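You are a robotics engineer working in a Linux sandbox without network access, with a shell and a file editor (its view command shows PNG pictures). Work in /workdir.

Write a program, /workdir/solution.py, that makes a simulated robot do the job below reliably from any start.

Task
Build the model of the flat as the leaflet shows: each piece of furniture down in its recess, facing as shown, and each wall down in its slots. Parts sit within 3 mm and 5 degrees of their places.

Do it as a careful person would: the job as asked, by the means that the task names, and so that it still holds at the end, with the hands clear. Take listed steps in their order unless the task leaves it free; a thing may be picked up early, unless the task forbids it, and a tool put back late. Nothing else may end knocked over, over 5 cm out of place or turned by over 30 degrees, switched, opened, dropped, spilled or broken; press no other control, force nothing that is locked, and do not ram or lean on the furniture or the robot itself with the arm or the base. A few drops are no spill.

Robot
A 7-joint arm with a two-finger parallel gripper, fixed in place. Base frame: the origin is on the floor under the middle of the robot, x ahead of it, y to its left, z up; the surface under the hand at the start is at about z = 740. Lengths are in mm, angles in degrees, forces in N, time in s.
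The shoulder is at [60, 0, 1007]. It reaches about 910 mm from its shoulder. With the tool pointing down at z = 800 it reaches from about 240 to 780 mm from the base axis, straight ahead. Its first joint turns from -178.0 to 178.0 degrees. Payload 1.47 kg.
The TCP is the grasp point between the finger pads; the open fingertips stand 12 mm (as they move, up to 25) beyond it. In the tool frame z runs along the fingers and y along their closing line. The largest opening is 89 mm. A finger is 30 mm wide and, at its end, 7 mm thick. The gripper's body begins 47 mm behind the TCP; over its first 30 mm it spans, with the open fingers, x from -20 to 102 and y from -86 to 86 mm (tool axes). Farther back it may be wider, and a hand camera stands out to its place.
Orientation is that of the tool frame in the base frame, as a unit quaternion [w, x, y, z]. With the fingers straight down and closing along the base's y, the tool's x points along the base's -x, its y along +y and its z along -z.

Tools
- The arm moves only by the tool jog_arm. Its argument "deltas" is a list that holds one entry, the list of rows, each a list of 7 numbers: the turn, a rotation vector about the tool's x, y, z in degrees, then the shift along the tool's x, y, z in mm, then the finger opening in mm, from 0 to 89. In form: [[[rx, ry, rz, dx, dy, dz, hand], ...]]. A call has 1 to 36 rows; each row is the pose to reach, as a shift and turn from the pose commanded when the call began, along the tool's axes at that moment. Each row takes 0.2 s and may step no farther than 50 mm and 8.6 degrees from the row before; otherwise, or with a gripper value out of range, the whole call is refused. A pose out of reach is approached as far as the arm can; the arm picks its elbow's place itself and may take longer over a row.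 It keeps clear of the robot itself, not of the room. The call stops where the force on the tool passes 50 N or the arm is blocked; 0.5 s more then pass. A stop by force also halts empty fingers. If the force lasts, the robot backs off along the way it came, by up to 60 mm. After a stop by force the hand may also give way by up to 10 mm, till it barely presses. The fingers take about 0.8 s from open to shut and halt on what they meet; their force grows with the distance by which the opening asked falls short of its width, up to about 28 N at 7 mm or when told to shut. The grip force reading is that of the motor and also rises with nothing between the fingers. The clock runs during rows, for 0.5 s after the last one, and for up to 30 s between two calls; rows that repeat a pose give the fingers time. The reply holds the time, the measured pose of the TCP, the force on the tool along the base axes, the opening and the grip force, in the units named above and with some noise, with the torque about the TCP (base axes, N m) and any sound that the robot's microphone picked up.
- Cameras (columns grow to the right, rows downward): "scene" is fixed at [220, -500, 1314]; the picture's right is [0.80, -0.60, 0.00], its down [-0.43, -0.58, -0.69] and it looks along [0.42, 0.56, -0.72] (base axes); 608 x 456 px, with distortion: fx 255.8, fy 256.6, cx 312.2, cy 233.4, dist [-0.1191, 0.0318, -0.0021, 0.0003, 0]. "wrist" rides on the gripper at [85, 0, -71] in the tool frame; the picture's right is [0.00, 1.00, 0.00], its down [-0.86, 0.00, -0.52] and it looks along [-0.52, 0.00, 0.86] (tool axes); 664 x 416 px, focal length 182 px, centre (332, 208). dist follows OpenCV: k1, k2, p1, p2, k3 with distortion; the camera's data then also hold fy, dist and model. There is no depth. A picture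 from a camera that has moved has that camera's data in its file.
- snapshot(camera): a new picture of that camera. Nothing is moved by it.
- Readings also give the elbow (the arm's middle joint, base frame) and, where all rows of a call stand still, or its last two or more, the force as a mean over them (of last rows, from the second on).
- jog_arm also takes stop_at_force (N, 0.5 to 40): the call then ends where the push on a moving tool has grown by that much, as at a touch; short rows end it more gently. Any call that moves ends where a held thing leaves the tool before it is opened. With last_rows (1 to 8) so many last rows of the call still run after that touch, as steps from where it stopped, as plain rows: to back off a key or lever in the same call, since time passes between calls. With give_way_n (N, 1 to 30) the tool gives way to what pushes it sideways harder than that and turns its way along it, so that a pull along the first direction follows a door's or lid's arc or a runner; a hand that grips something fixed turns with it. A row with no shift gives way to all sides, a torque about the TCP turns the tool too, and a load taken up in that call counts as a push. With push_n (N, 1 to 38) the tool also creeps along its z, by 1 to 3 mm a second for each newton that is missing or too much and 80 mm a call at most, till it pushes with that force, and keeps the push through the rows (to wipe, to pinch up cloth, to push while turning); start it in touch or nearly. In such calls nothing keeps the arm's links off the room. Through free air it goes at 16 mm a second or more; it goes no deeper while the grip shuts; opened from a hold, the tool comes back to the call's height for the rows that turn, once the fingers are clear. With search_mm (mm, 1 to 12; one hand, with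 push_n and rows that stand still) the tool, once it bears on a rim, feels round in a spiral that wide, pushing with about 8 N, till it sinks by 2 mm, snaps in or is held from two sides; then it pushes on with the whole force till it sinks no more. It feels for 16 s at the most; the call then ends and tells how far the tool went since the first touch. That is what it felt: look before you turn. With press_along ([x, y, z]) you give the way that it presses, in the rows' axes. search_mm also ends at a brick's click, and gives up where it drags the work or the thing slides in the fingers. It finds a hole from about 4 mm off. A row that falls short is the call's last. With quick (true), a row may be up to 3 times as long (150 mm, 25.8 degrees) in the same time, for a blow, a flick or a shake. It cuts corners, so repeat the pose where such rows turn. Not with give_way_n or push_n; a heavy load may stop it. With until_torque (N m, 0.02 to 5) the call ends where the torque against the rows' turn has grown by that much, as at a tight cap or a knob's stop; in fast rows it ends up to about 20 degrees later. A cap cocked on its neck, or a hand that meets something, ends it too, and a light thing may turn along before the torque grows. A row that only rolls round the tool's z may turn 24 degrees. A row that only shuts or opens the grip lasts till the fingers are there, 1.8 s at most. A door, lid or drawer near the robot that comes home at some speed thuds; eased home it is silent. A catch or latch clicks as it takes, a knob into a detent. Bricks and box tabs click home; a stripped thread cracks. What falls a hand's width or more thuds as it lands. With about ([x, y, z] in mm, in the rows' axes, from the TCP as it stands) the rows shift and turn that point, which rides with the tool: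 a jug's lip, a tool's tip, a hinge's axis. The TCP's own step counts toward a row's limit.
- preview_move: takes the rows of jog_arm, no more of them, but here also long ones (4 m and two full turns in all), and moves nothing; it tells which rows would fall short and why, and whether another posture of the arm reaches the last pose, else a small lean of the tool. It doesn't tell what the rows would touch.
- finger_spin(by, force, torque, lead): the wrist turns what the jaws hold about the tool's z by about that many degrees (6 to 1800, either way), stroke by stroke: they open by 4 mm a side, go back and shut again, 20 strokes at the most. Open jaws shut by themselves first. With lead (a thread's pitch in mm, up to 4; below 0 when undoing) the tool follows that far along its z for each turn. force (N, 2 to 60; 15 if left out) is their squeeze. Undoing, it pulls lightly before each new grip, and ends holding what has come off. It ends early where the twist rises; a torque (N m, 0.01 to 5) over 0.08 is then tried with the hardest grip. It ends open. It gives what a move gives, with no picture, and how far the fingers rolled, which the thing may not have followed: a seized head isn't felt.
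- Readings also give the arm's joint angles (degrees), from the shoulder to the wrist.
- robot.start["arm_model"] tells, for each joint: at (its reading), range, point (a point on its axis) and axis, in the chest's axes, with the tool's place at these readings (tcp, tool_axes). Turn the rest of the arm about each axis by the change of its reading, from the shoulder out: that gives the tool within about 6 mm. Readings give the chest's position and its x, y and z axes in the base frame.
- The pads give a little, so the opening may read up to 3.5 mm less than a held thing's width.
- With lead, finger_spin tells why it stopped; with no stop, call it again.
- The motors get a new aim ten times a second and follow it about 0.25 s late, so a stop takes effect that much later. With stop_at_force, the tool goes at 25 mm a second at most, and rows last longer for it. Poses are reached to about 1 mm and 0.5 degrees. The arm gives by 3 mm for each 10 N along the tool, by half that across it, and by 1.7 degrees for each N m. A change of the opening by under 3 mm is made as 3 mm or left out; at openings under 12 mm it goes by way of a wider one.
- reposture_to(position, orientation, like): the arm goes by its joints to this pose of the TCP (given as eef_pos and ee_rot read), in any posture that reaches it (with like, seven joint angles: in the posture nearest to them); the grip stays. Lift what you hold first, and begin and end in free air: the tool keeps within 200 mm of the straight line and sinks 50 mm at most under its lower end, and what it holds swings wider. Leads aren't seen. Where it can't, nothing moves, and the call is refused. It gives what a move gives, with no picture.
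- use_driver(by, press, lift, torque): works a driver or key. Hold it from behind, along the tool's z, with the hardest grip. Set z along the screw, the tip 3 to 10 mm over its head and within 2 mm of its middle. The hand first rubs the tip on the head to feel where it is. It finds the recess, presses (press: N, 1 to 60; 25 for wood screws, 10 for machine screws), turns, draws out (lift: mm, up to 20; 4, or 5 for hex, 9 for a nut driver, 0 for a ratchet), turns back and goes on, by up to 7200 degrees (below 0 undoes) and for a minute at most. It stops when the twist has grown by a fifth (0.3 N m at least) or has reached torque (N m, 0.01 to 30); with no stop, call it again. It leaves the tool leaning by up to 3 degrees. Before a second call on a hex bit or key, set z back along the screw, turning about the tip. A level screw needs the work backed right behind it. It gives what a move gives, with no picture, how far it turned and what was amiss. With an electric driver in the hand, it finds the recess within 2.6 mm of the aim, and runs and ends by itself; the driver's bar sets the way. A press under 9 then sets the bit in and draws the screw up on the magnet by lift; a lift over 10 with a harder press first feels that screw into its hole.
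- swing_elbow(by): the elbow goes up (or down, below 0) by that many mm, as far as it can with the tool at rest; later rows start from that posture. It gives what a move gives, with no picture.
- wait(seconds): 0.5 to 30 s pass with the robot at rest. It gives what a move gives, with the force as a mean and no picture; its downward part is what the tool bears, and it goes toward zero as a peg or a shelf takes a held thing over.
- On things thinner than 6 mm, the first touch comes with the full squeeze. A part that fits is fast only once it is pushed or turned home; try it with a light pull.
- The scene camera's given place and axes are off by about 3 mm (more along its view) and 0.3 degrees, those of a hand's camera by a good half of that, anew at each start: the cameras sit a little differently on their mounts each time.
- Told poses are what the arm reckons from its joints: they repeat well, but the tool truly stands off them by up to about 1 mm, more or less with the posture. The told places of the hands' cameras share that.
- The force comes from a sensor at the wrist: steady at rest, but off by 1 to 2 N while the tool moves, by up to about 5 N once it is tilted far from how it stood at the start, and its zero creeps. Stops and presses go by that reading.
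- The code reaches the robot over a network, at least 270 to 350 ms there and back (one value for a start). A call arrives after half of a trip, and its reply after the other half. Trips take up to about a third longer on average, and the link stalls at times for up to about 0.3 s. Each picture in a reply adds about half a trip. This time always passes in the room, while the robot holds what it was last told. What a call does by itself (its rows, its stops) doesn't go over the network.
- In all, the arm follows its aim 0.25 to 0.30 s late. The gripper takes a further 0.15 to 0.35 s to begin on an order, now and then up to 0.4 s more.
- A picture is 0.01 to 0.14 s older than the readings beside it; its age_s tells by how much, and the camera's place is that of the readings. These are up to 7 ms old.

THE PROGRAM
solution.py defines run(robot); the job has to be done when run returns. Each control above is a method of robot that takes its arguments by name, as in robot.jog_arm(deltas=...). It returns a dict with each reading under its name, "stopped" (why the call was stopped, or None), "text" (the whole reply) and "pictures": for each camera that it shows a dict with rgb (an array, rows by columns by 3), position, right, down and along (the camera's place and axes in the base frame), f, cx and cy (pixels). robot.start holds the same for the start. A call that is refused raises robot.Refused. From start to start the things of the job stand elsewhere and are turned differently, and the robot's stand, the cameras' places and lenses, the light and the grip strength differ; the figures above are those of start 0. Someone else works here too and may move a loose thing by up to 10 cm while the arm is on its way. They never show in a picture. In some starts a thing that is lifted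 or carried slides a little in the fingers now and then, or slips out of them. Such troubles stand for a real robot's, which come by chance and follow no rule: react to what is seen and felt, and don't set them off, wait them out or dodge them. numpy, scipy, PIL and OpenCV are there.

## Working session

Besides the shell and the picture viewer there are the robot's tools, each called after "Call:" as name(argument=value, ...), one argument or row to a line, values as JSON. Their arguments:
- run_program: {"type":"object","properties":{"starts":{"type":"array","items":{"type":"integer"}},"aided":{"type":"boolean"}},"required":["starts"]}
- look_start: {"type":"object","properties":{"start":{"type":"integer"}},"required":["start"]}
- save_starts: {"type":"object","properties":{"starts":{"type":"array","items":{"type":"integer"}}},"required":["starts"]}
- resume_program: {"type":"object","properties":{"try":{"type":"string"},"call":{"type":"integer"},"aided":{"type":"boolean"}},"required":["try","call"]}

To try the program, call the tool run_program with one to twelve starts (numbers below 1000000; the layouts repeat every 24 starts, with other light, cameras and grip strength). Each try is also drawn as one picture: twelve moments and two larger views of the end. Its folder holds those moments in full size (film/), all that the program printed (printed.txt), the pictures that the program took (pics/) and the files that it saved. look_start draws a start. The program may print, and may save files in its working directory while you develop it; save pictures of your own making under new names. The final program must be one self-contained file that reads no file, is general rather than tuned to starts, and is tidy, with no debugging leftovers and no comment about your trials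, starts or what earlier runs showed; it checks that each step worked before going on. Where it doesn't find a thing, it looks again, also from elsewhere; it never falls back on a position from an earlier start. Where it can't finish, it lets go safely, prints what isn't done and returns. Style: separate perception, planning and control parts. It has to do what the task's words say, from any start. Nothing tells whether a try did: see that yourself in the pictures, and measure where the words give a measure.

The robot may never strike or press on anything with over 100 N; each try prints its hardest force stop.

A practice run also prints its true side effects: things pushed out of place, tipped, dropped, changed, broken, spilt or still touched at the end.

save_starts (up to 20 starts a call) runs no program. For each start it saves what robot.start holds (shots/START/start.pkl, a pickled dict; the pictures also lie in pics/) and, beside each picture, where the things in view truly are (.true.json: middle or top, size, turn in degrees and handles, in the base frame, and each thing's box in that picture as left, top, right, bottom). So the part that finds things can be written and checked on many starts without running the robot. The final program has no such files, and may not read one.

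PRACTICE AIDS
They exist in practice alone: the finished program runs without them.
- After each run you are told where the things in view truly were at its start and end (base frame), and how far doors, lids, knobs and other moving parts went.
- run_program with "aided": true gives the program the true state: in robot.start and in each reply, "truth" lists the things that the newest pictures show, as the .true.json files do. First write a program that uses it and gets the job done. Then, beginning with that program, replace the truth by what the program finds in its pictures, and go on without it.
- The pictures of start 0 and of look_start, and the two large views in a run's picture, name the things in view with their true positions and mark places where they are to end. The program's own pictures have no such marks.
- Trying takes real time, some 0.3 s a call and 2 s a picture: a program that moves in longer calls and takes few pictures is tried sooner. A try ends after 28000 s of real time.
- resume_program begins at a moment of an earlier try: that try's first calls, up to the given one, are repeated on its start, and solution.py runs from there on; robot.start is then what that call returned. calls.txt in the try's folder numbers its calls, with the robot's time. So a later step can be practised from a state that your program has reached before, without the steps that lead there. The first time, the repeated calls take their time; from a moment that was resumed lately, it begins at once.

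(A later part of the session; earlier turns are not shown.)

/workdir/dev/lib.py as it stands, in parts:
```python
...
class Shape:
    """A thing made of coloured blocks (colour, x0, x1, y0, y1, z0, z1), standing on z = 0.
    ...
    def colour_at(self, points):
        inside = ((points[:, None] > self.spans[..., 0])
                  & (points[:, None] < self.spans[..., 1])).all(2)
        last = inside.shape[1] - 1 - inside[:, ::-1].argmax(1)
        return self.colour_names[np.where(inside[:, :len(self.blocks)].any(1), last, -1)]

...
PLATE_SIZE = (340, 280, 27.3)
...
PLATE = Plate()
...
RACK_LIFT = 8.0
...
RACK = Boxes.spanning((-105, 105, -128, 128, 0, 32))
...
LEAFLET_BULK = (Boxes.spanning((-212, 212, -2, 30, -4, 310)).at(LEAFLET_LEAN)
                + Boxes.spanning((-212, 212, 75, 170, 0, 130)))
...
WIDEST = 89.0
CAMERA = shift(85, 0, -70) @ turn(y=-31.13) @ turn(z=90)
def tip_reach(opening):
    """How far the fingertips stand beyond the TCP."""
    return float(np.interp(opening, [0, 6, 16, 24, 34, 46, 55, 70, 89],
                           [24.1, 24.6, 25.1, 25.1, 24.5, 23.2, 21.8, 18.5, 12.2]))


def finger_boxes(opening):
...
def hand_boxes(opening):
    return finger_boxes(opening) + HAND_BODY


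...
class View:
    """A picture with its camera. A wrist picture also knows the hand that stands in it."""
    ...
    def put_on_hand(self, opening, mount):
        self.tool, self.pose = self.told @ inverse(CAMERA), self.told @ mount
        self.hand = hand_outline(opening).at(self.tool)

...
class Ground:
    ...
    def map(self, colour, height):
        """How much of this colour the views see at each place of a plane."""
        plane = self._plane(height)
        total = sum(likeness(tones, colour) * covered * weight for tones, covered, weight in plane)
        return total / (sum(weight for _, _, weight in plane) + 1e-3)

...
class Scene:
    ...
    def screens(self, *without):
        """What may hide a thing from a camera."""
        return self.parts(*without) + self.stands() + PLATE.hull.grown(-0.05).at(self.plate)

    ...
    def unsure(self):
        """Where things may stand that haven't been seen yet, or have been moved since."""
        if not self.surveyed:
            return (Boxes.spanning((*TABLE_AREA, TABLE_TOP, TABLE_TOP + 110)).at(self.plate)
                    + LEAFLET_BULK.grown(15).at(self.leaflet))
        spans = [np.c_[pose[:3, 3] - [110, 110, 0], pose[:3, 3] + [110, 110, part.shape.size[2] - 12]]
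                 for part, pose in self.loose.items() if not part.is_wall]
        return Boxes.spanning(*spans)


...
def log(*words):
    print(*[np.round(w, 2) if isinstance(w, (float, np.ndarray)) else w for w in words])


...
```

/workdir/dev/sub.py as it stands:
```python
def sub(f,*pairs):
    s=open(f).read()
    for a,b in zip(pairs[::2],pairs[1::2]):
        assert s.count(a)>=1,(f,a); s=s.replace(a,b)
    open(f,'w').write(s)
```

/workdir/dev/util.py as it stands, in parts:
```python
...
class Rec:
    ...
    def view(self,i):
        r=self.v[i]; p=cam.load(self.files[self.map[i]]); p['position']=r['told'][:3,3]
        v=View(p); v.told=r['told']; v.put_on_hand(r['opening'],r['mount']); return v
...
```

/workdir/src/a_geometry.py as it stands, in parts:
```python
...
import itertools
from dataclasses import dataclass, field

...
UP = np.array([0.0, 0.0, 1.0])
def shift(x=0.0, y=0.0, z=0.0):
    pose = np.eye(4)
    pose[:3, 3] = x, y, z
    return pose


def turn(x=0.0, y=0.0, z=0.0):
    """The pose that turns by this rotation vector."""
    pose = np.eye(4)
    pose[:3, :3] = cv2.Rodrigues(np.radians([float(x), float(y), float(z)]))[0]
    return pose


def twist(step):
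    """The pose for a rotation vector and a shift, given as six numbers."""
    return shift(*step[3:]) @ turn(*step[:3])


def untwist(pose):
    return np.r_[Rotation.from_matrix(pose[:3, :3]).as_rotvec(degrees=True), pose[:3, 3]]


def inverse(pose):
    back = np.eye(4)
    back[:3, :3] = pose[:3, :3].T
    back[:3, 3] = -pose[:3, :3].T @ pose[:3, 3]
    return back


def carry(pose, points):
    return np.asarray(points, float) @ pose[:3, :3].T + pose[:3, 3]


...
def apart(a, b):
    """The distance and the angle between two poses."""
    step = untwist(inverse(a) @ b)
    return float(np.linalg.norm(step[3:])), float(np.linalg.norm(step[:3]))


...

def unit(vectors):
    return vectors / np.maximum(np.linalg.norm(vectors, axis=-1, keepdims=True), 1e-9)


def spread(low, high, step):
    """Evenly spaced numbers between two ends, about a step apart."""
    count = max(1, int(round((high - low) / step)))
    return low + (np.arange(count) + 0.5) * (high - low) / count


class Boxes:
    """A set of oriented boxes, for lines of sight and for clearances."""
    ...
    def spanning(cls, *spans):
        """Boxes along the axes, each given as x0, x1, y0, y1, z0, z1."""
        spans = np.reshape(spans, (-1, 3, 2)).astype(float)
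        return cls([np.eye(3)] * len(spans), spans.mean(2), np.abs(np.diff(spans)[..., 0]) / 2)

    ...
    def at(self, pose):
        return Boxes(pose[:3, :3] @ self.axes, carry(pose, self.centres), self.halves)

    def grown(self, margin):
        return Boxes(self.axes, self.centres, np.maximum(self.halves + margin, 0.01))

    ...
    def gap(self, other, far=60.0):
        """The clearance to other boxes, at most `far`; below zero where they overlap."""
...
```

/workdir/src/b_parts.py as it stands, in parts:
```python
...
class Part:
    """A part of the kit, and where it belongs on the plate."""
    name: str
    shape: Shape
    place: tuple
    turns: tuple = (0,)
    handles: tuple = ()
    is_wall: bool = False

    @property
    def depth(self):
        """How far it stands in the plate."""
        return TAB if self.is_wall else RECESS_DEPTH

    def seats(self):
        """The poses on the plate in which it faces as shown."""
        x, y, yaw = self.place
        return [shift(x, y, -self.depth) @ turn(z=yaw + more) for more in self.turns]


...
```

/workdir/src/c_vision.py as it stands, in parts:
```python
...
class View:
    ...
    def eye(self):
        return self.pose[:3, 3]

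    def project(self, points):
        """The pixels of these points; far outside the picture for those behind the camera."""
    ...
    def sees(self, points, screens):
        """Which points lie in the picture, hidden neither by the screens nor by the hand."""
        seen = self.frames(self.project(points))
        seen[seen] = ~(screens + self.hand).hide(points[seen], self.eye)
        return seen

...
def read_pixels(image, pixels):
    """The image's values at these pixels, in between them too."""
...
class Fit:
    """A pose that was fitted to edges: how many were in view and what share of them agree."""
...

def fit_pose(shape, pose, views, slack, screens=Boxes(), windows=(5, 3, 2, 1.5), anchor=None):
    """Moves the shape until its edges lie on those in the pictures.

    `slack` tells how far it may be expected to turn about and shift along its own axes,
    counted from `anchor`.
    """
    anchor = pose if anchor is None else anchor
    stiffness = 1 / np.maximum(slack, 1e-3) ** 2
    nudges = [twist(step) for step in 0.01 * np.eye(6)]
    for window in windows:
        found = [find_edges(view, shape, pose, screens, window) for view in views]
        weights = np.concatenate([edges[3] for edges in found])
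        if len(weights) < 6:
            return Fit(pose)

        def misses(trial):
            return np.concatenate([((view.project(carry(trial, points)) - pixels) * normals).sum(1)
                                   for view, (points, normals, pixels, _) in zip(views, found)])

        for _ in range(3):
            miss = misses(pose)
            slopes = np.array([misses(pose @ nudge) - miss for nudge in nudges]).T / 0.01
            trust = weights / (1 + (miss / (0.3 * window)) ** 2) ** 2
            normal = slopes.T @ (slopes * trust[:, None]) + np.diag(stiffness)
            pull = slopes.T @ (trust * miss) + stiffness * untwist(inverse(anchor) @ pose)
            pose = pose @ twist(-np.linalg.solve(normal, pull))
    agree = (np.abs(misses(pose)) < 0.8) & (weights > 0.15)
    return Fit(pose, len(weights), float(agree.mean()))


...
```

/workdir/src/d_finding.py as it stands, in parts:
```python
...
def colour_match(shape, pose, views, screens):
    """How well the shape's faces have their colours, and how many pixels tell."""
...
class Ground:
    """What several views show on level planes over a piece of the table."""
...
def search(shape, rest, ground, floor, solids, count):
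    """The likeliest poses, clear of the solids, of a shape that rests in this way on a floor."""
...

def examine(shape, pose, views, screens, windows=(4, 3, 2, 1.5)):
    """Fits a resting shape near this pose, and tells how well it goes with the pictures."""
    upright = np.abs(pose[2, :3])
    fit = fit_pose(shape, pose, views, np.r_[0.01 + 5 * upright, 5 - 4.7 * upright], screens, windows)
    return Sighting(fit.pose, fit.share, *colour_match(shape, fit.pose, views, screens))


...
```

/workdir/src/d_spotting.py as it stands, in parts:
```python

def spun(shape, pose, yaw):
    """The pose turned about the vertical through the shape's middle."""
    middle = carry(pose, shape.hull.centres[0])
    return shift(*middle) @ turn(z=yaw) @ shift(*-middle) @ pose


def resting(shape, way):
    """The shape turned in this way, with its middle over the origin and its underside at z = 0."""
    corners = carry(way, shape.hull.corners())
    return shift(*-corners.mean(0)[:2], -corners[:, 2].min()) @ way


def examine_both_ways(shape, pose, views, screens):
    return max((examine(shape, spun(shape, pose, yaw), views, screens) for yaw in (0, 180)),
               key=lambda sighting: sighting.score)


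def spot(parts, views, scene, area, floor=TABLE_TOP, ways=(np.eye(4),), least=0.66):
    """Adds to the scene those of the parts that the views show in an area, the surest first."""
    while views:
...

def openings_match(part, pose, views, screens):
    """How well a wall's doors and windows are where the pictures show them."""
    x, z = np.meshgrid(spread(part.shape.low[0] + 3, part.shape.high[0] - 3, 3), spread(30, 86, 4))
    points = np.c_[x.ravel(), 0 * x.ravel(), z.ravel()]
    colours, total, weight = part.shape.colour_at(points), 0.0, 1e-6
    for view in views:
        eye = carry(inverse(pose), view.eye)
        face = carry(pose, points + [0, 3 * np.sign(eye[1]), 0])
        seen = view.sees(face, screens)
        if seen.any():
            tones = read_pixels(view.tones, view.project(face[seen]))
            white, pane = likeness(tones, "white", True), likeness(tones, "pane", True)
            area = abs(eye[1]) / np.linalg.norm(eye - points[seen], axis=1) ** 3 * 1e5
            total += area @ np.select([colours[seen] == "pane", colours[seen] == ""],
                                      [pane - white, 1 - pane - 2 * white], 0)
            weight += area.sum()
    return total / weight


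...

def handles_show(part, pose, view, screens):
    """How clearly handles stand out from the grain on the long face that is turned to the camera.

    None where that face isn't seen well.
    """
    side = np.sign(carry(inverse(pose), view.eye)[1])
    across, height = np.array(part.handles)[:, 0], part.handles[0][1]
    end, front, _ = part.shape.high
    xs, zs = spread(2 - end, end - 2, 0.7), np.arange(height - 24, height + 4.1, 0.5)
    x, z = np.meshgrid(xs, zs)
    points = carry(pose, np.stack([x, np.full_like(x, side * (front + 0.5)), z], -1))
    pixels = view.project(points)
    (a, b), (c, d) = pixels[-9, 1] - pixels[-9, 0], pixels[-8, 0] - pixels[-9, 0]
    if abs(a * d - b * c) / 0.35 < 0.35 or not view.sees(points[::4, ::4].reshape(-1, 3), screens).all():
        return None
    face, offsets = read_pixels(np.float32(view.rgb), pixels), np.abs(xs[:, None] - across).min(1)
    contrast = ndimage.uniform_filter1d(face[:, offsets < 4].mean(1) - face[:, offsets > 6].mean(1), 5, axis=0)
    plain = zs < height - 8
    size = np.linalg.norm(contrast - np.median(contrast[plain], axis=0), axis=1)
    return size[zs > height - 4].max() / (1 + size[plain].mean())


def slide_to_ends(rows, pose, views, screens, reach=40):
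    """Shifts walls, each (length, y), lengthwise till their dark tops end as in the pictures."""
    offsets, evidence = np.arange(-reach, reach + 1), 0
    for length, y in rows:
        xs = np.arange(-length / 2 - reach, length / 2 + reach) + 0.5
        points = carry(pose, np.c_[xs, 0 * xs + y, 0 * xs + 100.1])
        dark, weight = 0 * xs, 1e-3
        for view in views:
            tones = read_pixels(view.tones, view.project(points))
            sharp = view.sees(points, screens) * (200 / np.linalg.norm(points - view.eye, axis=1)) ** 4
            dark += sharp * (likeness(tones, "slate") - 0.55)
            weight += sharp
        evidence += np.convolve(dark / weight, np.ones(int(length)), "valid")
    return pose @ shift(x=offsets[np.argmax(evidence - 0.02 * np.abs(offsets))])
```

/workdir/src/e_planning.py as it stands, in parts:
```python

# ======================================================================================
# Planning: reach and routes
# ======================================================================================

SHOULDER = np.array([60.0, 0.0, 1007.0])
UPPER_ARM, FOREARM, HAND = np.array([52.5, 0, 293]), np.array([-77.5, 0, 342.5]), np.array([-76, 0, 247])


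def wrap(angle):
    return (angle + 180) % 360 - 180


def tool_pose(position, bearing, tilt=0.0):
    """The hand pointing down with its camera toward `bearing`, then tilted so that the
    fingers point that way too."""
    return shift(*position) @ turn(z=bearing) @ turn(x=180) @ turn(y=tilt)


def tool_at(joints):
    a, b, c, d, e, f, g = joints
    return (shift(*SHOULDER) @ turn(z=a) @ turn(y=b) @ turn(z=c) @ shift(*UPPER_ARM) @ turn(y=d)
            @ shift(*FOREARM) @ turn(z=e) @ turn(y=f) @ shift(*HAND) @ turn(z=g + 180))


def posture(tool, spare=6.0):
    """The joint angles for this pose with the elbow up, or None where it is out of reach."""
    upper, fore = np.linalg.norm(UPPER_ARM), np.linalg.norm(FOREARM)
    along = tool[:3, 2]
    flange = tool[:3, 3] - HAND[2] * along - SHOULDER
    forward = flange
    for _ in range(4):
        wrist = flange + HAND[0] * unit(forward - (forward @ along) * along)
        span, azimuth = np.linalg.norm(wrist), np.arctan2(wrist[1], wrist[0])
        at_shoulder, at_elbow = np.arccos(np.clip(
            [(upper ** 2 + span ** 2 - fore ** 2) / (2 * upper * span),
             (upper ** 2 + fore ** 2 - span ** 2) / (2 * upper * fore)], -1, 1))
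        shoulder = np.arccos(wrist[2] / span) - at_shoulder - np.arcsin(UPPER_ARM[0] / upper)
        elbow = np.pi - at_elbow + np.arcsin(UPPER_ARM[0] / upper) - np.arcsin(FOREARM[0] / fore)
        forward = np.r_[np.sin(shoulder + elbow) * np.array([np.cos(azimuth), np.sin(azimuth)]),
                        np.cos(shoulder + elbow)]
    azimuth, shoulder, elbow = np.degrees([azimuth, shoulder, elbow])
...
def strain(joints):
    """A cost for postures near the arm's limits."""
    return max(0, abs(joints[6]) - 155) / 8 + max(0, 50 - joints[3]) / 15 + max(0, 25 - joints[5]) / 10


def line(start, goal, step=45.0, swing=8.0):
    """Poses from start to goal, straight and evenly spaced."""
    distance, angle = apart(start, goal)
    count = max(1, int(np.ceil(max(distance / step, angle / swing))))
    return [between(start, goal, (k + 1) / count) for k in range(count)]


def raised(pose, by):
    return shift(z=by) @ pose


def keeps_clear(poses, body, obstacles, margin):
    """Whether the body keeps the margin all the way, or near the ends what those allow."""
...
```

```bash
cd /workdir; cp -r src /tmp/src_v1; python3 - <<'EOF'
import sys; sys.path.insert(0,'dev')
from sub import sub
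# ---- vision: slack about another frame
sub('src/c_vision.py',
'''windows=(5, 3, 2, 1.5), anchor=None):
    """Moves the shape until its edges lie on those in the pictures.

    `slack` tells how far it may be expected to turn about and shift along its own axes,
    counted from `anchor`.
    """
    anchor = pose if anchor is None else anchor
    stiffness = 1 / np.maximum(slack, 1e-3) ** 2
    nudges = [twist(step) for step in 0.01 * np.eye(6)]
''','''windows=(5, 3, 2, 1.5), frame=None):
    """Moves the shape until its edges lie on those in the pictures.

    `slack` tells how far it may be expected to turn about and shift along the axes of `frame`,
    which is its own unless given.
    """
    frame = pose if frame is None else frame
    about = inverse(pose) @ frame
    stiffness = 1 / np.maximum(slack, 1e-3) ** 2
    nudges = [about @ twist(step) @ inverse(about) for step in 0.01 * np.eye(6)]
''',
'''untwist(inverse(anchor) @ pose)
            pose = pose @ twist(-np.linalg.solve(normal, pull))''','''untwist(inverse(frame) @ pose @ about)
            pose = pose @ about @ twist(-np.linalg.solve(normal, pull)) @ inverse(about)''')
sub('src/d_finding.py',
'''def examine(shape, pose, views, screens, windows=(4, 3, 2, 1.5)):
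    """Fits a resting shape near this pose, and tells how well it goes with the pictures."""
    upright = np.abs(pose[2, :3])
    fit = fit_pose(shape, pose, views, np.r_[0.01 + 5 * upright, 5 - 4.7 * upright], screens, windows)
''','''RESTING, PROPPED = (0.01, 0.01, 5, 5, 5, 0.3), (5, 5, 5, 5, 5, 5)


def examine(shape, pose, views, screens, slack=RESTING, windows=(4, 3, 2, 1.5)):
    """Fits a shape near this pose, and tells how well it goes with the pictures."""
    fit = fit_pose(shape, pose, views, slack, screens, windows, shift(*carry(pose, shape.hull.centres[0])))
''')
sub('src/a_geometry.py','''def unit(vectors):''','''def spun(shape, pose, yaw):
    """The shape's pose turned about the vertical through its middle."""
    middle = carry(pose, shape.hull.centres[0])
    return shift(*middle) @ turn(z=yaw) @ shift(*-middle) @ pose


def resting(shape, way):
    """The shape turned in this way, with its middle over the origin and its underside at z = 0."""
    corners = carry(way, shape.hull.corners())
    return shift(*-corners.mean(0)[:2], -corners[:, 2].min()) @ way


def displacement(shape, a, b):
    """How far the shape's corners move at the most, from one pose to the other."""
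    corners = shape.hull.corners()
    return float(np.linalg.norm(carry(a, corners) - carry(b, corners), axis=1).max())


def unit(vectors):''',
'''def spread(low''','''def wrap(angle):
    return (angle + 180) % 360 - 180


def raised(pose, by):
    return shift(z=by) @ pose


def spread(low''')
sub('src/e_planning.py','''def wrap(angle):
    return (angle + 180) % 360 - 180


''','','''def raised(pose, by):
    return shift(z=by) @ pose


''','')
EOF
cat > src/d_scene.py <<'EOF'


# ======================================================================================
# Perception: what is known of the table
# ======================================================================================

TABLE_AREA = (-630, 630, -215, 485)
WHOLE_TABLE = (-660, 660, -260, 480)
TABLE_TOP = -PLATE_SIZE[2]
ROOM = Boxes.spanning((*TABLE_AREA, TABLE_TOP - 40, TABLE_TOP), (-900, 900, 490, 600, -100, 900),
                      (690, 800, -900, 600, -100, 900))


@dataclass
class Scene:
    """Where things are. The table's frame is where the plate stood at first.

    A part is loose (with its pose), seated (with its pose on the plate), lost (with the pose
    in which it was last seen), in the hand, or not seen yet.
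    """
    table: np.ndarray
    plate: np.ndarray
    leaflet: np.ndarray = None
    rack: np.ndarray = None
    loose: dict = field(default_factory=dict)
    seated: dict = field(default_factory=dict)
    lost: dict = field(default_factory=dict)
    racked: dict = field(default_factory=dict)
    surveyed: bool = False

    def poses(self):
        return {**self.loose, **{part: self.plate @ seat for part, seat in self.seated.items()}}

    def note(self, part, pose):
        """The part lies loose in this pose."""
        self.forget(part)
        self.loose[part] = pose

    def lose(self, part, pose):
        self.forget(part)
        self.lost[part] = pose

    def forget(self, part):
        for known in (self.loose, self.seated, self.lost):
            known.pop(part, None)

    def on_table(self, part, pose):
        """Whether the part rests squarely on the table in this pose."""
        underside = carry(inverse(self.table) @ pose, part.shape.hull.corners())[:, 2].min()
        return abs(underside - TABLE_TOP) < 3 and np.abs(pose[2, :3]).max() > 0.999

    def parts(self, *without):
        return sum((part.shape.blocks.at(pose) for part, pose in self.poses().items()
                    if part not in without), Boxes())

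    def stands(self):
        return sum((boxes.at(pose) for boxes, pose in [(LEAFLET_BULK, self.leaflet), (RACK, self.rack)]
                    if pose is not None), Boxes())

    def floors(self):
        return ROOM.at(self.table) + PLATE.hull.at(self.plate)

    def screens(self, *without):
        """What may hide a thing from a camera."""
        return self.parts(*without) + self.stands() + PLATE.hull.grown(-0.05).at(self.plate)

    def obstacles(self):
        lost = [part.shape.blocks.at(pose) for part, pose in self.lost.items()]
        return sum(lost, self.parts() + self.stands() + self.floors())

    def unsure(self):
        """Where things may stand that haven't been seen yet, or have been moved since."""
        if not self.surveyed:
            return (Boxes.spanning((*TABLE_AREA, TABLE_TOP, TABLE_TOP + 110)).at(self.table)
                    + LEAFLET_BULK.grown(15).at(self.leaflet))
        floor = self.table[2, 3] + TABLE_TOP
        return Boxes.spanning(*[np.c_[pose[:2, 3] - 110, pose[:2, 3] + 110].ravel().tolist()
                                + [floor, floor + part.shape.size[2] - 12]
                                for part, pose in {**self.loose, **self.lost}.items() if not part.is_wall])
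EOF
python3 - <<'EOF'
s=open('/workdir/src/d_spotting.py').read()
a=s.index('def openings_match'); b=s.index('def handles_show'); walls=s[a:b]
slide=s[s.index('def slide_to_ends'):]
new='''

# ======================================================================================
# Perception: the parts, loose, held and seated
# ======================================================================================

UPRIGHT = (np.eye(4),)
ALL_WAYS = (np.eye(4), turn(x=90), turn(x=-90), turn(y=90), turn(y=-90), turn(x=180))


def examine_both_ways(shape, pose, views, screens, slack=RESTING):
    return max((examine(shape, spun(shape, pose, yaw), views, screens, slack) for yaw in (0, 180)),
               key=lambda sighting: sighting.score)


def candidates(parts, views, scene, area, ways, on_plate):
    """Sightings of the parts on the table or on the plate, each with its part."""
    screens = scene.screens()
    if on_plate:
        frame, floor, slack = scene.plate, 0, PROPPED
        area = np.repeat(PLATE_SIZE[:2], 2) * [-0.5, 0.5, -0.5, 0.5]
    else:
        frame, floor, slack = scene.table, TABLE_TOP, RESTING
    ground = Ground(views, frame, area, screens)
    return [(examine_both_ways(part.shape, pose, views, screens, slack), part)
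            for part, way in itertools.product(parts, ways)
            for pose in search(part.shape, resting(part.shape, way), ground, floor, screens, 4)]


def spot(parts, views, scene, area, ways=UPRIGHT, on_plate=(False,), least=0.66):
    """Adds to the scene those of the parts that the views show in an area, the surest first."""
    while views:
        missing = [part for part in parts if part not in scene.poses()]
        found = [pair for where in on_plate for pair in candidates(missing, views, scene, area, ways, where)]
        log("   spot", [(p.name[-6:], round(s.edges, 2), round(s.colours, 2), round(s.pixels)) for s, p in sorted(found, key=lambda q: -q[0].score)[:6]])
        found = sorted([pair for pair in found if pair[0].score > least and pair[0].pixels > 120],
                       key=lambda pair: -pair[0].score)
        known = len(scene.loose)
        for sighting, part in found:
            if (part not in scene.loose and sighting.score > found[0][0].score - 0.12
                    and part.shape.hull.at(sighting.pose).gap(scene.parts(), 1) > -2):
                scene.note(part, sighting.pose)
        if len(scene.loose) == known:
            return


def has_gone(part, scene, view):
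    """Whether the view shows the part's place, and shows it without the part."""
    match, pixels = colour_match(part.shape, scene.loose[part], [view], scene.screens(part))
    return pixels > 250 and match < 0.35


def find_rack(views, scene, area, rows):
    """The pose of the rack, from the tops of the walls in those of its rows that are full."""
    tops = Shape([("slate", -length / 2, length / 2, y - 3, y + 3, 99, 100) for length, y in rows], step=3.0)
    screens = scene.parts(*scene.racked) + PLATE.hull.at(scene.plate)
    ground = Ground(views, scene.table, area, screens)
    poses = [examine(tops, pose, views, screens, windows=(6, 4, 3)).pose
             for pose in search(tops, np.eye(4), ground, TABLE_TOP + RACK_LIFT, screens, 3)]
    sightings = [examine(tops, slide_to_ends(rows, pose, views, screens), views, screens) for pose in poses]
    return max(sightings, key=lambda sighting: sighting.score, default=None)


'''+slide+'\n\n'+walls+'''def handles_show(part, pose, view, screens):
    """How clearly handles stand out on the long face that is turned to the camera, and at
    what height. None where that face isn't seen well."""
    across, height = np.array(part.handles)[:, 0], part.handles[0][1]
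    (end, front, top), eye = part.shape.high, carry(inverse(pose), view.eye)
    lowest = min(height, max(top - height, height - 12)) - 4
    xs, zs = spread(2 - end, end - 2, 0.7), np.arange(max(3, lowest - 20), height + 4.1, 0.5)
    x, z = np.meshgrid(xs, zs)
    points = carry(pose, np.stack([x, np.full_like(x, np.sign(eye[1]) * (front + 0.7)), z], -1))
    if (abs(eye[1]) - front < 0.3 * np.linalg.norm(eye - height * UP)
            or not view.sees(points[::4, ::4].reshape(-1, 3), screens).all()):
        return None
    face, offsets = read_pixels(np.float32(view.rgb), view.project(points)), np.abs(xs[:, None] - across).min(1)
    contrast = ndimage.uniform_filter1d(face[:, offsets < 4].mean(1) - face[:, offsets > 6].mean(1), 5, axis=0)
    plain = zs < lowest - 2
    size = np.linalg.norm(contrast - np.median(contrast[plain], axis=0), axis=1) * 1.0
    best = np.argmax(size * (zs > lowest))
    return size[best] / (1 + size[plain].mean()), zs[best]


def locate_plate(views, scene, held):
    """The plate's exact pose in these views, or None where it isn't about where it was."""
    screens = (scene.parts() + held).grown(1.5) + scene.stands()
    best = Fit(scene.plate)
    for x, y in [(0, 0), (3, 0), (-3, 0), (0, 3), (0, -3), (5, 5), (-5, 5), (5, -5), (-5, -5)]:
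        fit = fit_pose(PLATE, scene.plate @ shift(x, y), views, [0.4, 0.4, 1, 3, 3, 1], screens, (4, 3, 2, 1.5))
        if fit.share > best.share + 0.05:
            best = fit
        if best.share > 0.85:
            break
    log("  plate", untwist(inverse(scene.plate) @ best.pose), best.count, best.share)
    return best.pose if best.share > 0.6 and best.count > 40 else None


class Hold:
    """A part in the hand: its pose in the tool's frame, kept up to date from the wrist camera."""

    def __init__(self, part, pose, opening, view, screens):
        self.part, self.pose, self.opening = part, pose, opening
        fit = self._fit_between_pads(pose, view, screens)
        self.bias, self.share = inverse(view.tool @ pose) @ fit.pose, fit.share
        log("  hold ref", untwist(self.bias), fit.count, fit.share)

    def _fit_between_pads(self, pose, view, screens):
        return fit_pose(self.part.shape, view.tool @ pose, [view], [0.05, 6, 0.1, 6, 0.2, 6], screens,
                        (4, 3, 2, 1.5), view.tool)

    def update(self, view, screens):
        """Follows a slide between the pads. Tells whether the part is still to be seen there."""
        shape, expected = self.part.shape, self.pose @ self.bias
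        fit = self._fit_between_pads(expected, view, screens)
        log("  hold", untwist(inverse(view.tool) @ fit.pose @ inverse(expected)), fit.count, fit.share, round(displacement(shape, view.tool @ expected, fit.pose), 1))
        if fit.share < 0.8 * self.share:
            starts = [shift(x, 0, z) @ turn(y=angle) @ expected
                      for x, z, angle in itertools.product((0, -5, 5), (0, 5, 10), (0, -7, 7, -15, 15))]
            fit = max((self._fit_between_pads(start, view, screens) for start in starts),
                      key=lambda fit: fit.share * min(fit.count, 60))
            log("  hold search", untwist(inverse(view.tool) @ fit.pose @ inverse(expected)), fit.count, fit.share)
        if fit.share < 0.6 * self.share:
            return False
        if displacement(shape, view.tool @ expected, fit.pose) > (4.0 if self.part.is_wall else 1.5):
            self.pose = inverse(view.tool) @ fit.pose @ inverse(self.bias)
        fit = fit_pose(shape, view.tool @ self.pose, [view], [0.03, 0.01, 0.3, 0.01, 0.5, 0.01], screens,
                       (2, 1.5), view.tool)
        log("  hold side", untwist(inverse(view.tool) @ fit.pose @ inverse(self.pose))[[0, 2, 4]], fit.share)
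        self.pose = inverse(view.tool) @ fit.pose
        return True


def examine_seat(part, seat, views, scene):
    """A sighting of a part about its seat, and whether it is down in it."""
    pose, screens = seat, scene.screens(part)
    best = examine(part.shape, pose, views, screens, (2, 2, 2, 2, 2, 3))
    for rise, roll, pitch in [(1, 0, 0), (0.5, 10, 0), (0.5, -10, 0), (0.5, 0, 3), (0.5, 0, -3)]:
        if best.edges > 0.75:
            break
        other = examine(part.shape, raised(pose, rise * part.depth) @ turn(roll, pitch), views, screens, PROPPED)
        if other.edges > best.edges + 0.08:
            best = other
    off = inverse(seat) @ best.pose
    feet = part.shape.hull.corners()[::2]
    log("  seated", untwist(off), round(carry(off, feet)[:, 2].max(), 1), best.edges, best.colours, round(best.pixels))
    return best, carry(off, feet)[:, 2].max() < 3 and np.hypot(*off[:2, 3]) < 3 and best.score > 0.5
'''
open('/workdir/src/d_spotting.py','w').write(new.replace(" * 1.0\n","\n"))
EOF
```

```text
(no output)
```

```bash
cd /workdir; python3 - <<'EOF'
import sys; sys.path.insert(0,'dev')
from sub import sub
sub('src/d_spotting.py',
'''    lowest = min(height, max(top - height, height - 12)) - 4
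    xs, zs = spread(2 - end, end - 2, 0.7), np.arange(max(3, lowest - 20), height + 4.1, 0.5)''',
'''    lowest = min(z for z in (height, top - height) if z > 20) - 4
    xs, zs = spread(2 - end, end - 2, 0.7), np.arange(lowest - 20, height + 4.1, 0.5)''',
'plain = zs < lowest - 2','plain = zs < lowest - 4')
s=open('src/e_planning.py').read()
a=s.index('@dataclass\nclass Move:')
new='''@dataclass
class Move:
    """How to take a part and where to put it.

    `grip` is the tool's pose in the part's frame. A far part is taken with the hand leaning
    outward, in the pose `approach`, and tips into the grip as the fingers shut.
    """
    part: Part
    grip: np.ndarray
    approach: np.ndarray
    width: float
    cost: float
    opening: float = WIDEST
    goal: np.ndarray = None


GRIP_LIMIT = 82.0
UPRIGHT_LEANS = [(tilt, 0) for tilt in (0, 10, -10, 20, -20)]
STEEP_LEANS = [(tilt, 0) for tilt in (0, 15, -15, -25, 30, 40, 50, 65)]
FAR_LEANS = list(itertools.product((0, -20, 20, 35, 50), (-8, 8, -15, 15)))


def upright_frame(shape, pose):
    """A level frame under the part, along its own axes, and its size in that frame."""
    axes = pose[:3, :3]
    level_axis = axes[:, np.argsort(np.abs(axes[2]) > 0.7, kind="stable")[0]]
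    frame = turn(z=np.degrees(np.arctan2(level_axis[1], level_axis[0])))
    corners = carry(inverse(frame) @ pose, shape.hull.corners())
    low, high = corners.min(0), corners.max(0)
    return frame @ shift(*(low + high)[:2] / 2, low[2]), high - low


def squared(in_hand, part):
    """A part's pose in the hand, once the pads have set its faces square to themselves."""
    across = in_hand[1, :3]
    across = across * [1, 1, 0] if part.is_round and abs(across[2]) < 0.7 else np.eye(3)[np.abs(across).argmax()] * across
    correction = turn(*np.degrees(np.cross(in_hand[:3, :3] @ unit(across), [0, 1, 0])))
    pivot = np.array([0, 0, 10.0])
    return shift(*pivot) @ correction @ shift(*-pivot) @ in_hand


PAD = np.array(list(itertools.product(spread(-15, 15, 3), [0], spread(-33, 0, 3))))


def pad_contact(shape, grip, width):
    """The area on which both pads bear, and its middle in the part's frame."""
    pads = [carry(grip, PAD + [0, side * (width / 2 - 0.6), tip_reach(width)]) for side in (-1, 1)]
    both = (shape.colour_at(pads[0]) != "") & (shape.colour_at(pads[1]) != "")
    return 9.0 * both.sum(), np.mean(pads, axis=0)[both].mean(0) if both.any() else np.zeros(3)


def grips(part, pose, leans, sunk):
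    """The ways to take a part, the cheapest first. The fingertips stay `sunk` above its underside."""
    shape, found = part.shape, []
    frame, size = upright_frame(shape, pose)
    bearings = range(0, 360, 30 if part.is_round and abs(pose[2, 2]) > 0.9 else 90)
    for bearing, (tilt, roll) in itertools.product(bearings, leans):
        base = inverse(pose) @ frame @ turn(z=bearing)
        length = size[0] if bearing % 180 == 0 else size[1]
        width = shape.size[np.abs(base[:3, 1]).argmax()]
        if width > GRIP_LIMIT:
            continue
        lowest = sunk + 3 + np.abs(np.sin(np.radians([tilt, roll]))) @ [15, width / 2 + 16]
        heights = {max(lowest, size[2] - depth) for depth in ((30, 20) if part.is_wall else (45, 32, 18))}
        reach = max(0, length / 2 - (30 if part.is_wall else 12))
        offsets = [0] + [side * offset for offset in (12, 24, 40, 60, 80, 100) for side in (-1, 1) if offset <= reach]
        for height, offset in itertools.product(heights, offsets):
            upright = base @ tool_pose((offset, 0, height), 0, tilt) @ shift(z=-tip_reach(width))
            grip = inverse(squared(inverse(upright), part))
            area, middle = pad_contact(shape, grip, width)
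            if area < 170 or hand_boxes(width + 3).at(grip).gap(shape.blocks, 2) < 0.5:
                continue
            end = carry(inverse(grip @ CAMERA) @ base, [length / 2, 0, size[2]])
            cost = (abs(tilt) / 12 + abs(roll) / 4 + 250 / area + 2.5 * (width > length + 1) + 3 * (end[1] < -end[2])
                    + np.linalg.norm(((middle - shape.hull.centres[0]) @ base[:3, :3])[:2]) / (50 if part.is_wall else 15))
            pads = shift(offset, 0, min(height + 12, size[2]))
            found.append(Move(part, grip, base @ pads @ turn(x=roll) @ inverse(base @ pads) @ upright, width, cost))
    return sorted(found, key=lambda move: move.cost)


def hover_height(part, pose, tool, opening):
    """How far to raise the tool for its fingers to pass over the part."""
    top = carry(pose, part.shape.hull.corners())[:, 2].max()
    return top + 10 - finger_boxes(opening).at(tool).corners()[:, 2].min()


def approach_cost(tool, rise, openings, obstacles, least):
    """The cost of coming straight down to this pose, and the best of the openings for it."""
    angles = posture(tool)
    if angles is None or posture(raised(tool, rise)) is None:
        return np.inf, None
    best = (np.inf, None)
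    for rank, opening in enumerate(openings):
        hand = hand_boxes(opening)
        gap = min(hand.at(raised(tool, up)).gap(obstacles, 8) for up in np.arange(0, rise + 10, 20))
        if gap >= least:
            best = min(best, (strain(angles) + 0.3 * rank + (8 - gap) / 4, opening))
        if gap >= 8:
            break
    return best


def plan_move(part, scene, goals, leans, sunk=0.0, without=()):
    """The cheapest way to take a loose part to one of the goals, each (cost, pose)."""
    pose, best = scene.loose[part], None
    things, floors = scene.parts(part, *without) + scene.stands().grown(4), scene.floors()
    for move in grips(part, pose, leans, sunk):
        limit = np.inf if best is None else best.cost
        if move.cost >= limit:
            break
        tool, closed = pose @ move.approach, hand_boxes(move.width)
        skew = 0.8 * apart(move.grip, move.approach)[1]
        openings = sorted({min(WIDEST, move.width + skew + more) for more in (18, 12, 8)}, reverse=True)
        if posture(tool) is None or hand_boxes(openings[0] if skew > 1 else move.width).at(tool).gap(floors, 3) < 2:
            continue
        rise = 115 if part.is_wall else hover_height(part, pose, tool, move.width)
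        cost, opening = approach_cost(tool, rise, openings, things + floors.grown([0, 0, -6]), 2)
        for goal_cost, goal in goals:
            if move.cost + cost + goal_cost >= limit:
                break
            if (goal @ move.grip)[2, 2] > -0.4 or closed.at(goal @ move.grip).gap(floors, 3) < 2:
                continue
            last, _ = approach_cost(goal @ move.grip, 115 if part.is_wall else 45,
                                    [min(WIDEST, move.width + 7)], things, 1.5)
            if move.cost + cost + goal_cost + last < limit:
                limit = move.cost + cost + goal_cost + last
                best = replace(move, cost=limit, opening=opening, goal=goal)
    return best


def plan_install(part, scene, without=()):
    goals = [(0.0, scene.plate @ seat) for seat in part.seats()]
    return plan_move(part, scene, goals, UPRIGHT_LEANS, part.depth, without)


def way_in(part, seat, scene):
    """How far to the side a part comes down to keep off its neighbours, and from what height."""
    others = scene.parts(part).at(inverse(scene.plate))
    body = part.shape.hull.at(raised(seat, part.depth + 3))
    side = min(itertools.product((0, -2, 2, -4, 4), repeat=2),
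               key=lambda xy: 0.1 * np.hypot(*xy) - body.at(shift(*xy)).gap(others, 5))
    height = next(up for up in range(30, 300, 10) if body.at(shift(*side, up)).gap(others, 30) > 22)
    return np.array(side, float), height


def free_spots(part, scene, near, count=5):
    """Places on the table with room round them, within easy reach and near a pose."""
    radius, things = np.linalg.norm(part.shape.size) / 2, scene.screens(part)
    probe, spots = Boxes.spanning((-1, 1, -1, 1, 0, 150)), []
    x0, x1, y0, y1 = np.add(TABLE_AREA, np.multiply([1, -1, 1, -1], radius + 30))
    for x, y in itertools.product(spread(x0, x1, 35), spread(y0, y1, 35)):
        spot = scene.table @ shift(x, y, TABLE_TOP)
        reach = np.hypot(*(spot[:3, 3] - SHOULDER)[:2])
        room = probe.at(spot).gap(things, 200) - radius if 300 < reach < 650 else 0
        if room > 12:
            spots.append((max(0, 55 - room) / 12 + apart(spot, near)[0] / 200 + max(0, reach - 560) / 40, spot))
    chosen = []
    for cost, spot in sorted(spots, key=lambda option: option[0]):
        if len(chosen) < count and all(apart(spot, other)[0] > 60 for _, other in chosen):
            chosen.append((cost, spot))
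    return chosen


def turns_left(shape, pose):
    """How many quarter turns in the hand it takes to stand the shape upright."""
    axis = np.abs(pose[2, :3]).argmax()
    if axis == 2:
        return 0 if pose[2, 2] > 0 else 2
    return 1 if shape.size[1 - axis] <= GRIP_LIMIT else 2


def plan_set_aside(part, scene, without=()):
    """A move to a free place on the table. A part that has fallen over gets nearer to upright."""
    pose = scene.loose[part]
    wanted = max(0, turns_left(part.shape, pose) - 1)
    rests = [resting(part.shape, way) for way in ALL_WAYS if turns_left(part.shape, way) == wanted]
    if part.is_round:
        rests = [rest @ turn(z=yaw) for rest in rests for yaw in range(0, 360, 90)]
    goals = [(cost, spot @ turn(z=yaw) @ rest) for cost, spot in free_spots(part, scene, pose)
             for yaw in range(0, 360, 30) for rest in rests]
    return (plan_move(part, scene, goals, STEEP_LEANS, without=without)
            or plan_move(part, scene, goals, FAR_LEANS, without=without))


def plan_next(part, scene, ready):
    """The next move toward seating a part: to its seat if it is `ready`, else to a better place,
    else a move that takes a neighbour out of the way."""
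    def own_move(without=()):
        move = plan_install(part, scene, without) if ready else None
        return move or (None if part.is_wall else plan_set_aside(part, scene, without))

    move = own_move()
    neighbours = sorted((other for other in scene.loose if other is not part and not other.is_wall),
                        key=lambda other: apart(scene.loose[other], scene.loose[part])[0])
    for count in range(1, min(4, len(neighbours)) + 1):
        if move is None and own_move(neighbours[:count]):
            move = next(filter(None, (plan_set_aside(other, scene) for other in neighbours[count - 1::-1])), None)
    return move
'''
open('src/e_planning.py','w').write(s[:a]+new)
sub('src/a_geometry.py','import dataclass, field','import dataclass, field, replace')
sub('src/b_parts.py','''    def seats(self):''','''    @property
    def is_round(self):
        return isinstance(self.shape, Drum)

    def seats(self):''')
EOF
cat > src/f_control.py <<'EOF'


# ======================================================================================
# Control
# ======================================================================================

class Trouble(Exception):
    """A step didn't work."""


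class Arm:
    """The arm's controls, in terms of poses in the base frame."""

    def __init__(self, robot):
        self.robot = robot
        self.mount, self.offsets, self.settled = np.eye(4), [], True
        self._note(robot.start)
        self.aim, self.ask = self.pose, self.opening

    def _note(self, reply):
        w, x, y, z = reply["ee_rot"]
        self.pose = shift(*reply["eef_pos"])
        self.pose[:3, :3] = Rotation.from_quat([x, y, z, w]).as_matrix()
        self.opening, self.joints = reply["opening"], np.array(reply["joint angles"], float)
        self.force = np.array(reply.get("mean force", reply["force"]), float)
        self.stopped, self.text = reply["stopped"], reply["text"]
        log("    stop:", self.stopped[:110], self.force) if self.stopped else None
        if self.stopped and "left the tool" in self.stopped:
            self.aim = self.pose
            raise Trouble("the part slipped out of the fingers")

    def _aim_after_stop(self, path):
        """A touch leaves the aim on the path, as far along as the tool got."""
        if "row's line" not in self.text:
            return self.pose
        fine = [pose for a, b in zip(path, path[1:]) for pose in [a] + line(a, b, 0.1, 0.1)]
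        return min(fine, key=lambda pose: np.linalg.norm((pose - self.pose)[:3, 3]))

    def follow(self, poses, **guards):
        """Runs through closely spaced poses. Tells whether it got to the last one."""
        self.settled = True
        for first in range(0, len(poses), 18):
            path = poses[first:first + 18]
            rows = [[*map(float, untwist(inverse(self.aim) @ pose)), float(self.ask)] for pose in path]
            self._note(self.robot.jog_arm(deltas=[rows], **guards))
            if self.stopped:
                self.aim = self._aim_after_stop([self.aim] + path)
                return False
            self.aim = path[-1]
        return True

    def go(self, goal, step=30.0, **guards):
        return self.follow(line(self.aim, goal, step, 6.0) + [goal], **guards)

    def rest(self, rows=2):
        return self.follow([self.aim] * rows)

    def set_opening(self, opening):
        opening = float(np.clip(opening, 0, WIDEST))
        if opening != self.ask or abs(opening - self.opening) > 3:
            self.ask = opening
            self.rest(3)

    def reposture(self, goal):
        """Goes to the pose by the joints, elbow up."""
        x, y, z, w = map(float, Rotation.from_matrix(goal[:3, :3]).as_quat())
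        self.settled = False
        try:
            self._note(self.robot.reposture_to(
                position=[float(v) for v in goal[:3, 3]], orientation=[w, x, y, z],
                like=[float(angle) for angle in posture(goal, -50)]))
        except self.robot.Refused as refusal:
            self.stopped = str(refusal)
            return False
        self.aim = self.pose if self.stopped else goal
        return not self.stopped

    def look(self, camera="wrist"):
        if not self.settled:
            self.rest(1)
        picture = self.robot.snapshot(camera=camera)["pictures"][camera]
        if camera == "scene":
            return View(picture)
        return self._wrist_view(picture)

    def _wrist_view(self, picture):
        """The camera's told place is tied to the hand's, so that both tell of the same room."""
        self.offsets.append(np.array(picture["position"]) - carry(self.pose, CAMERA[:3, 3]))
        view = View(dict(picture, position=picture["position"] - np.median(self.offsets, axis=0)))
        view.put_on_hand(self.opening, self.mount)
        return view
EOF
grep -n "row's line" -r runs/*/printed.txt | head -2 | cut -c1-600
```

```text
runs/009_start0/printed.txt:5:touch 89 89.0 [359.3, 299.6, 752.2] [-0.7, -0.1, 1.6] stopped in row 1: the force on the tool changed by as much as was asked; the commanded pose now lies on the row's line, as far along as the tool got [359.3, 299.5, 752.3] [-0.6, 0.5, 1.0]
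runs/009_start0/printed.txt:18:stopped in row 1: the force on the tool changed by as much as was asked; the commanded pose now lies on the row's line, as far along as the tool got
```

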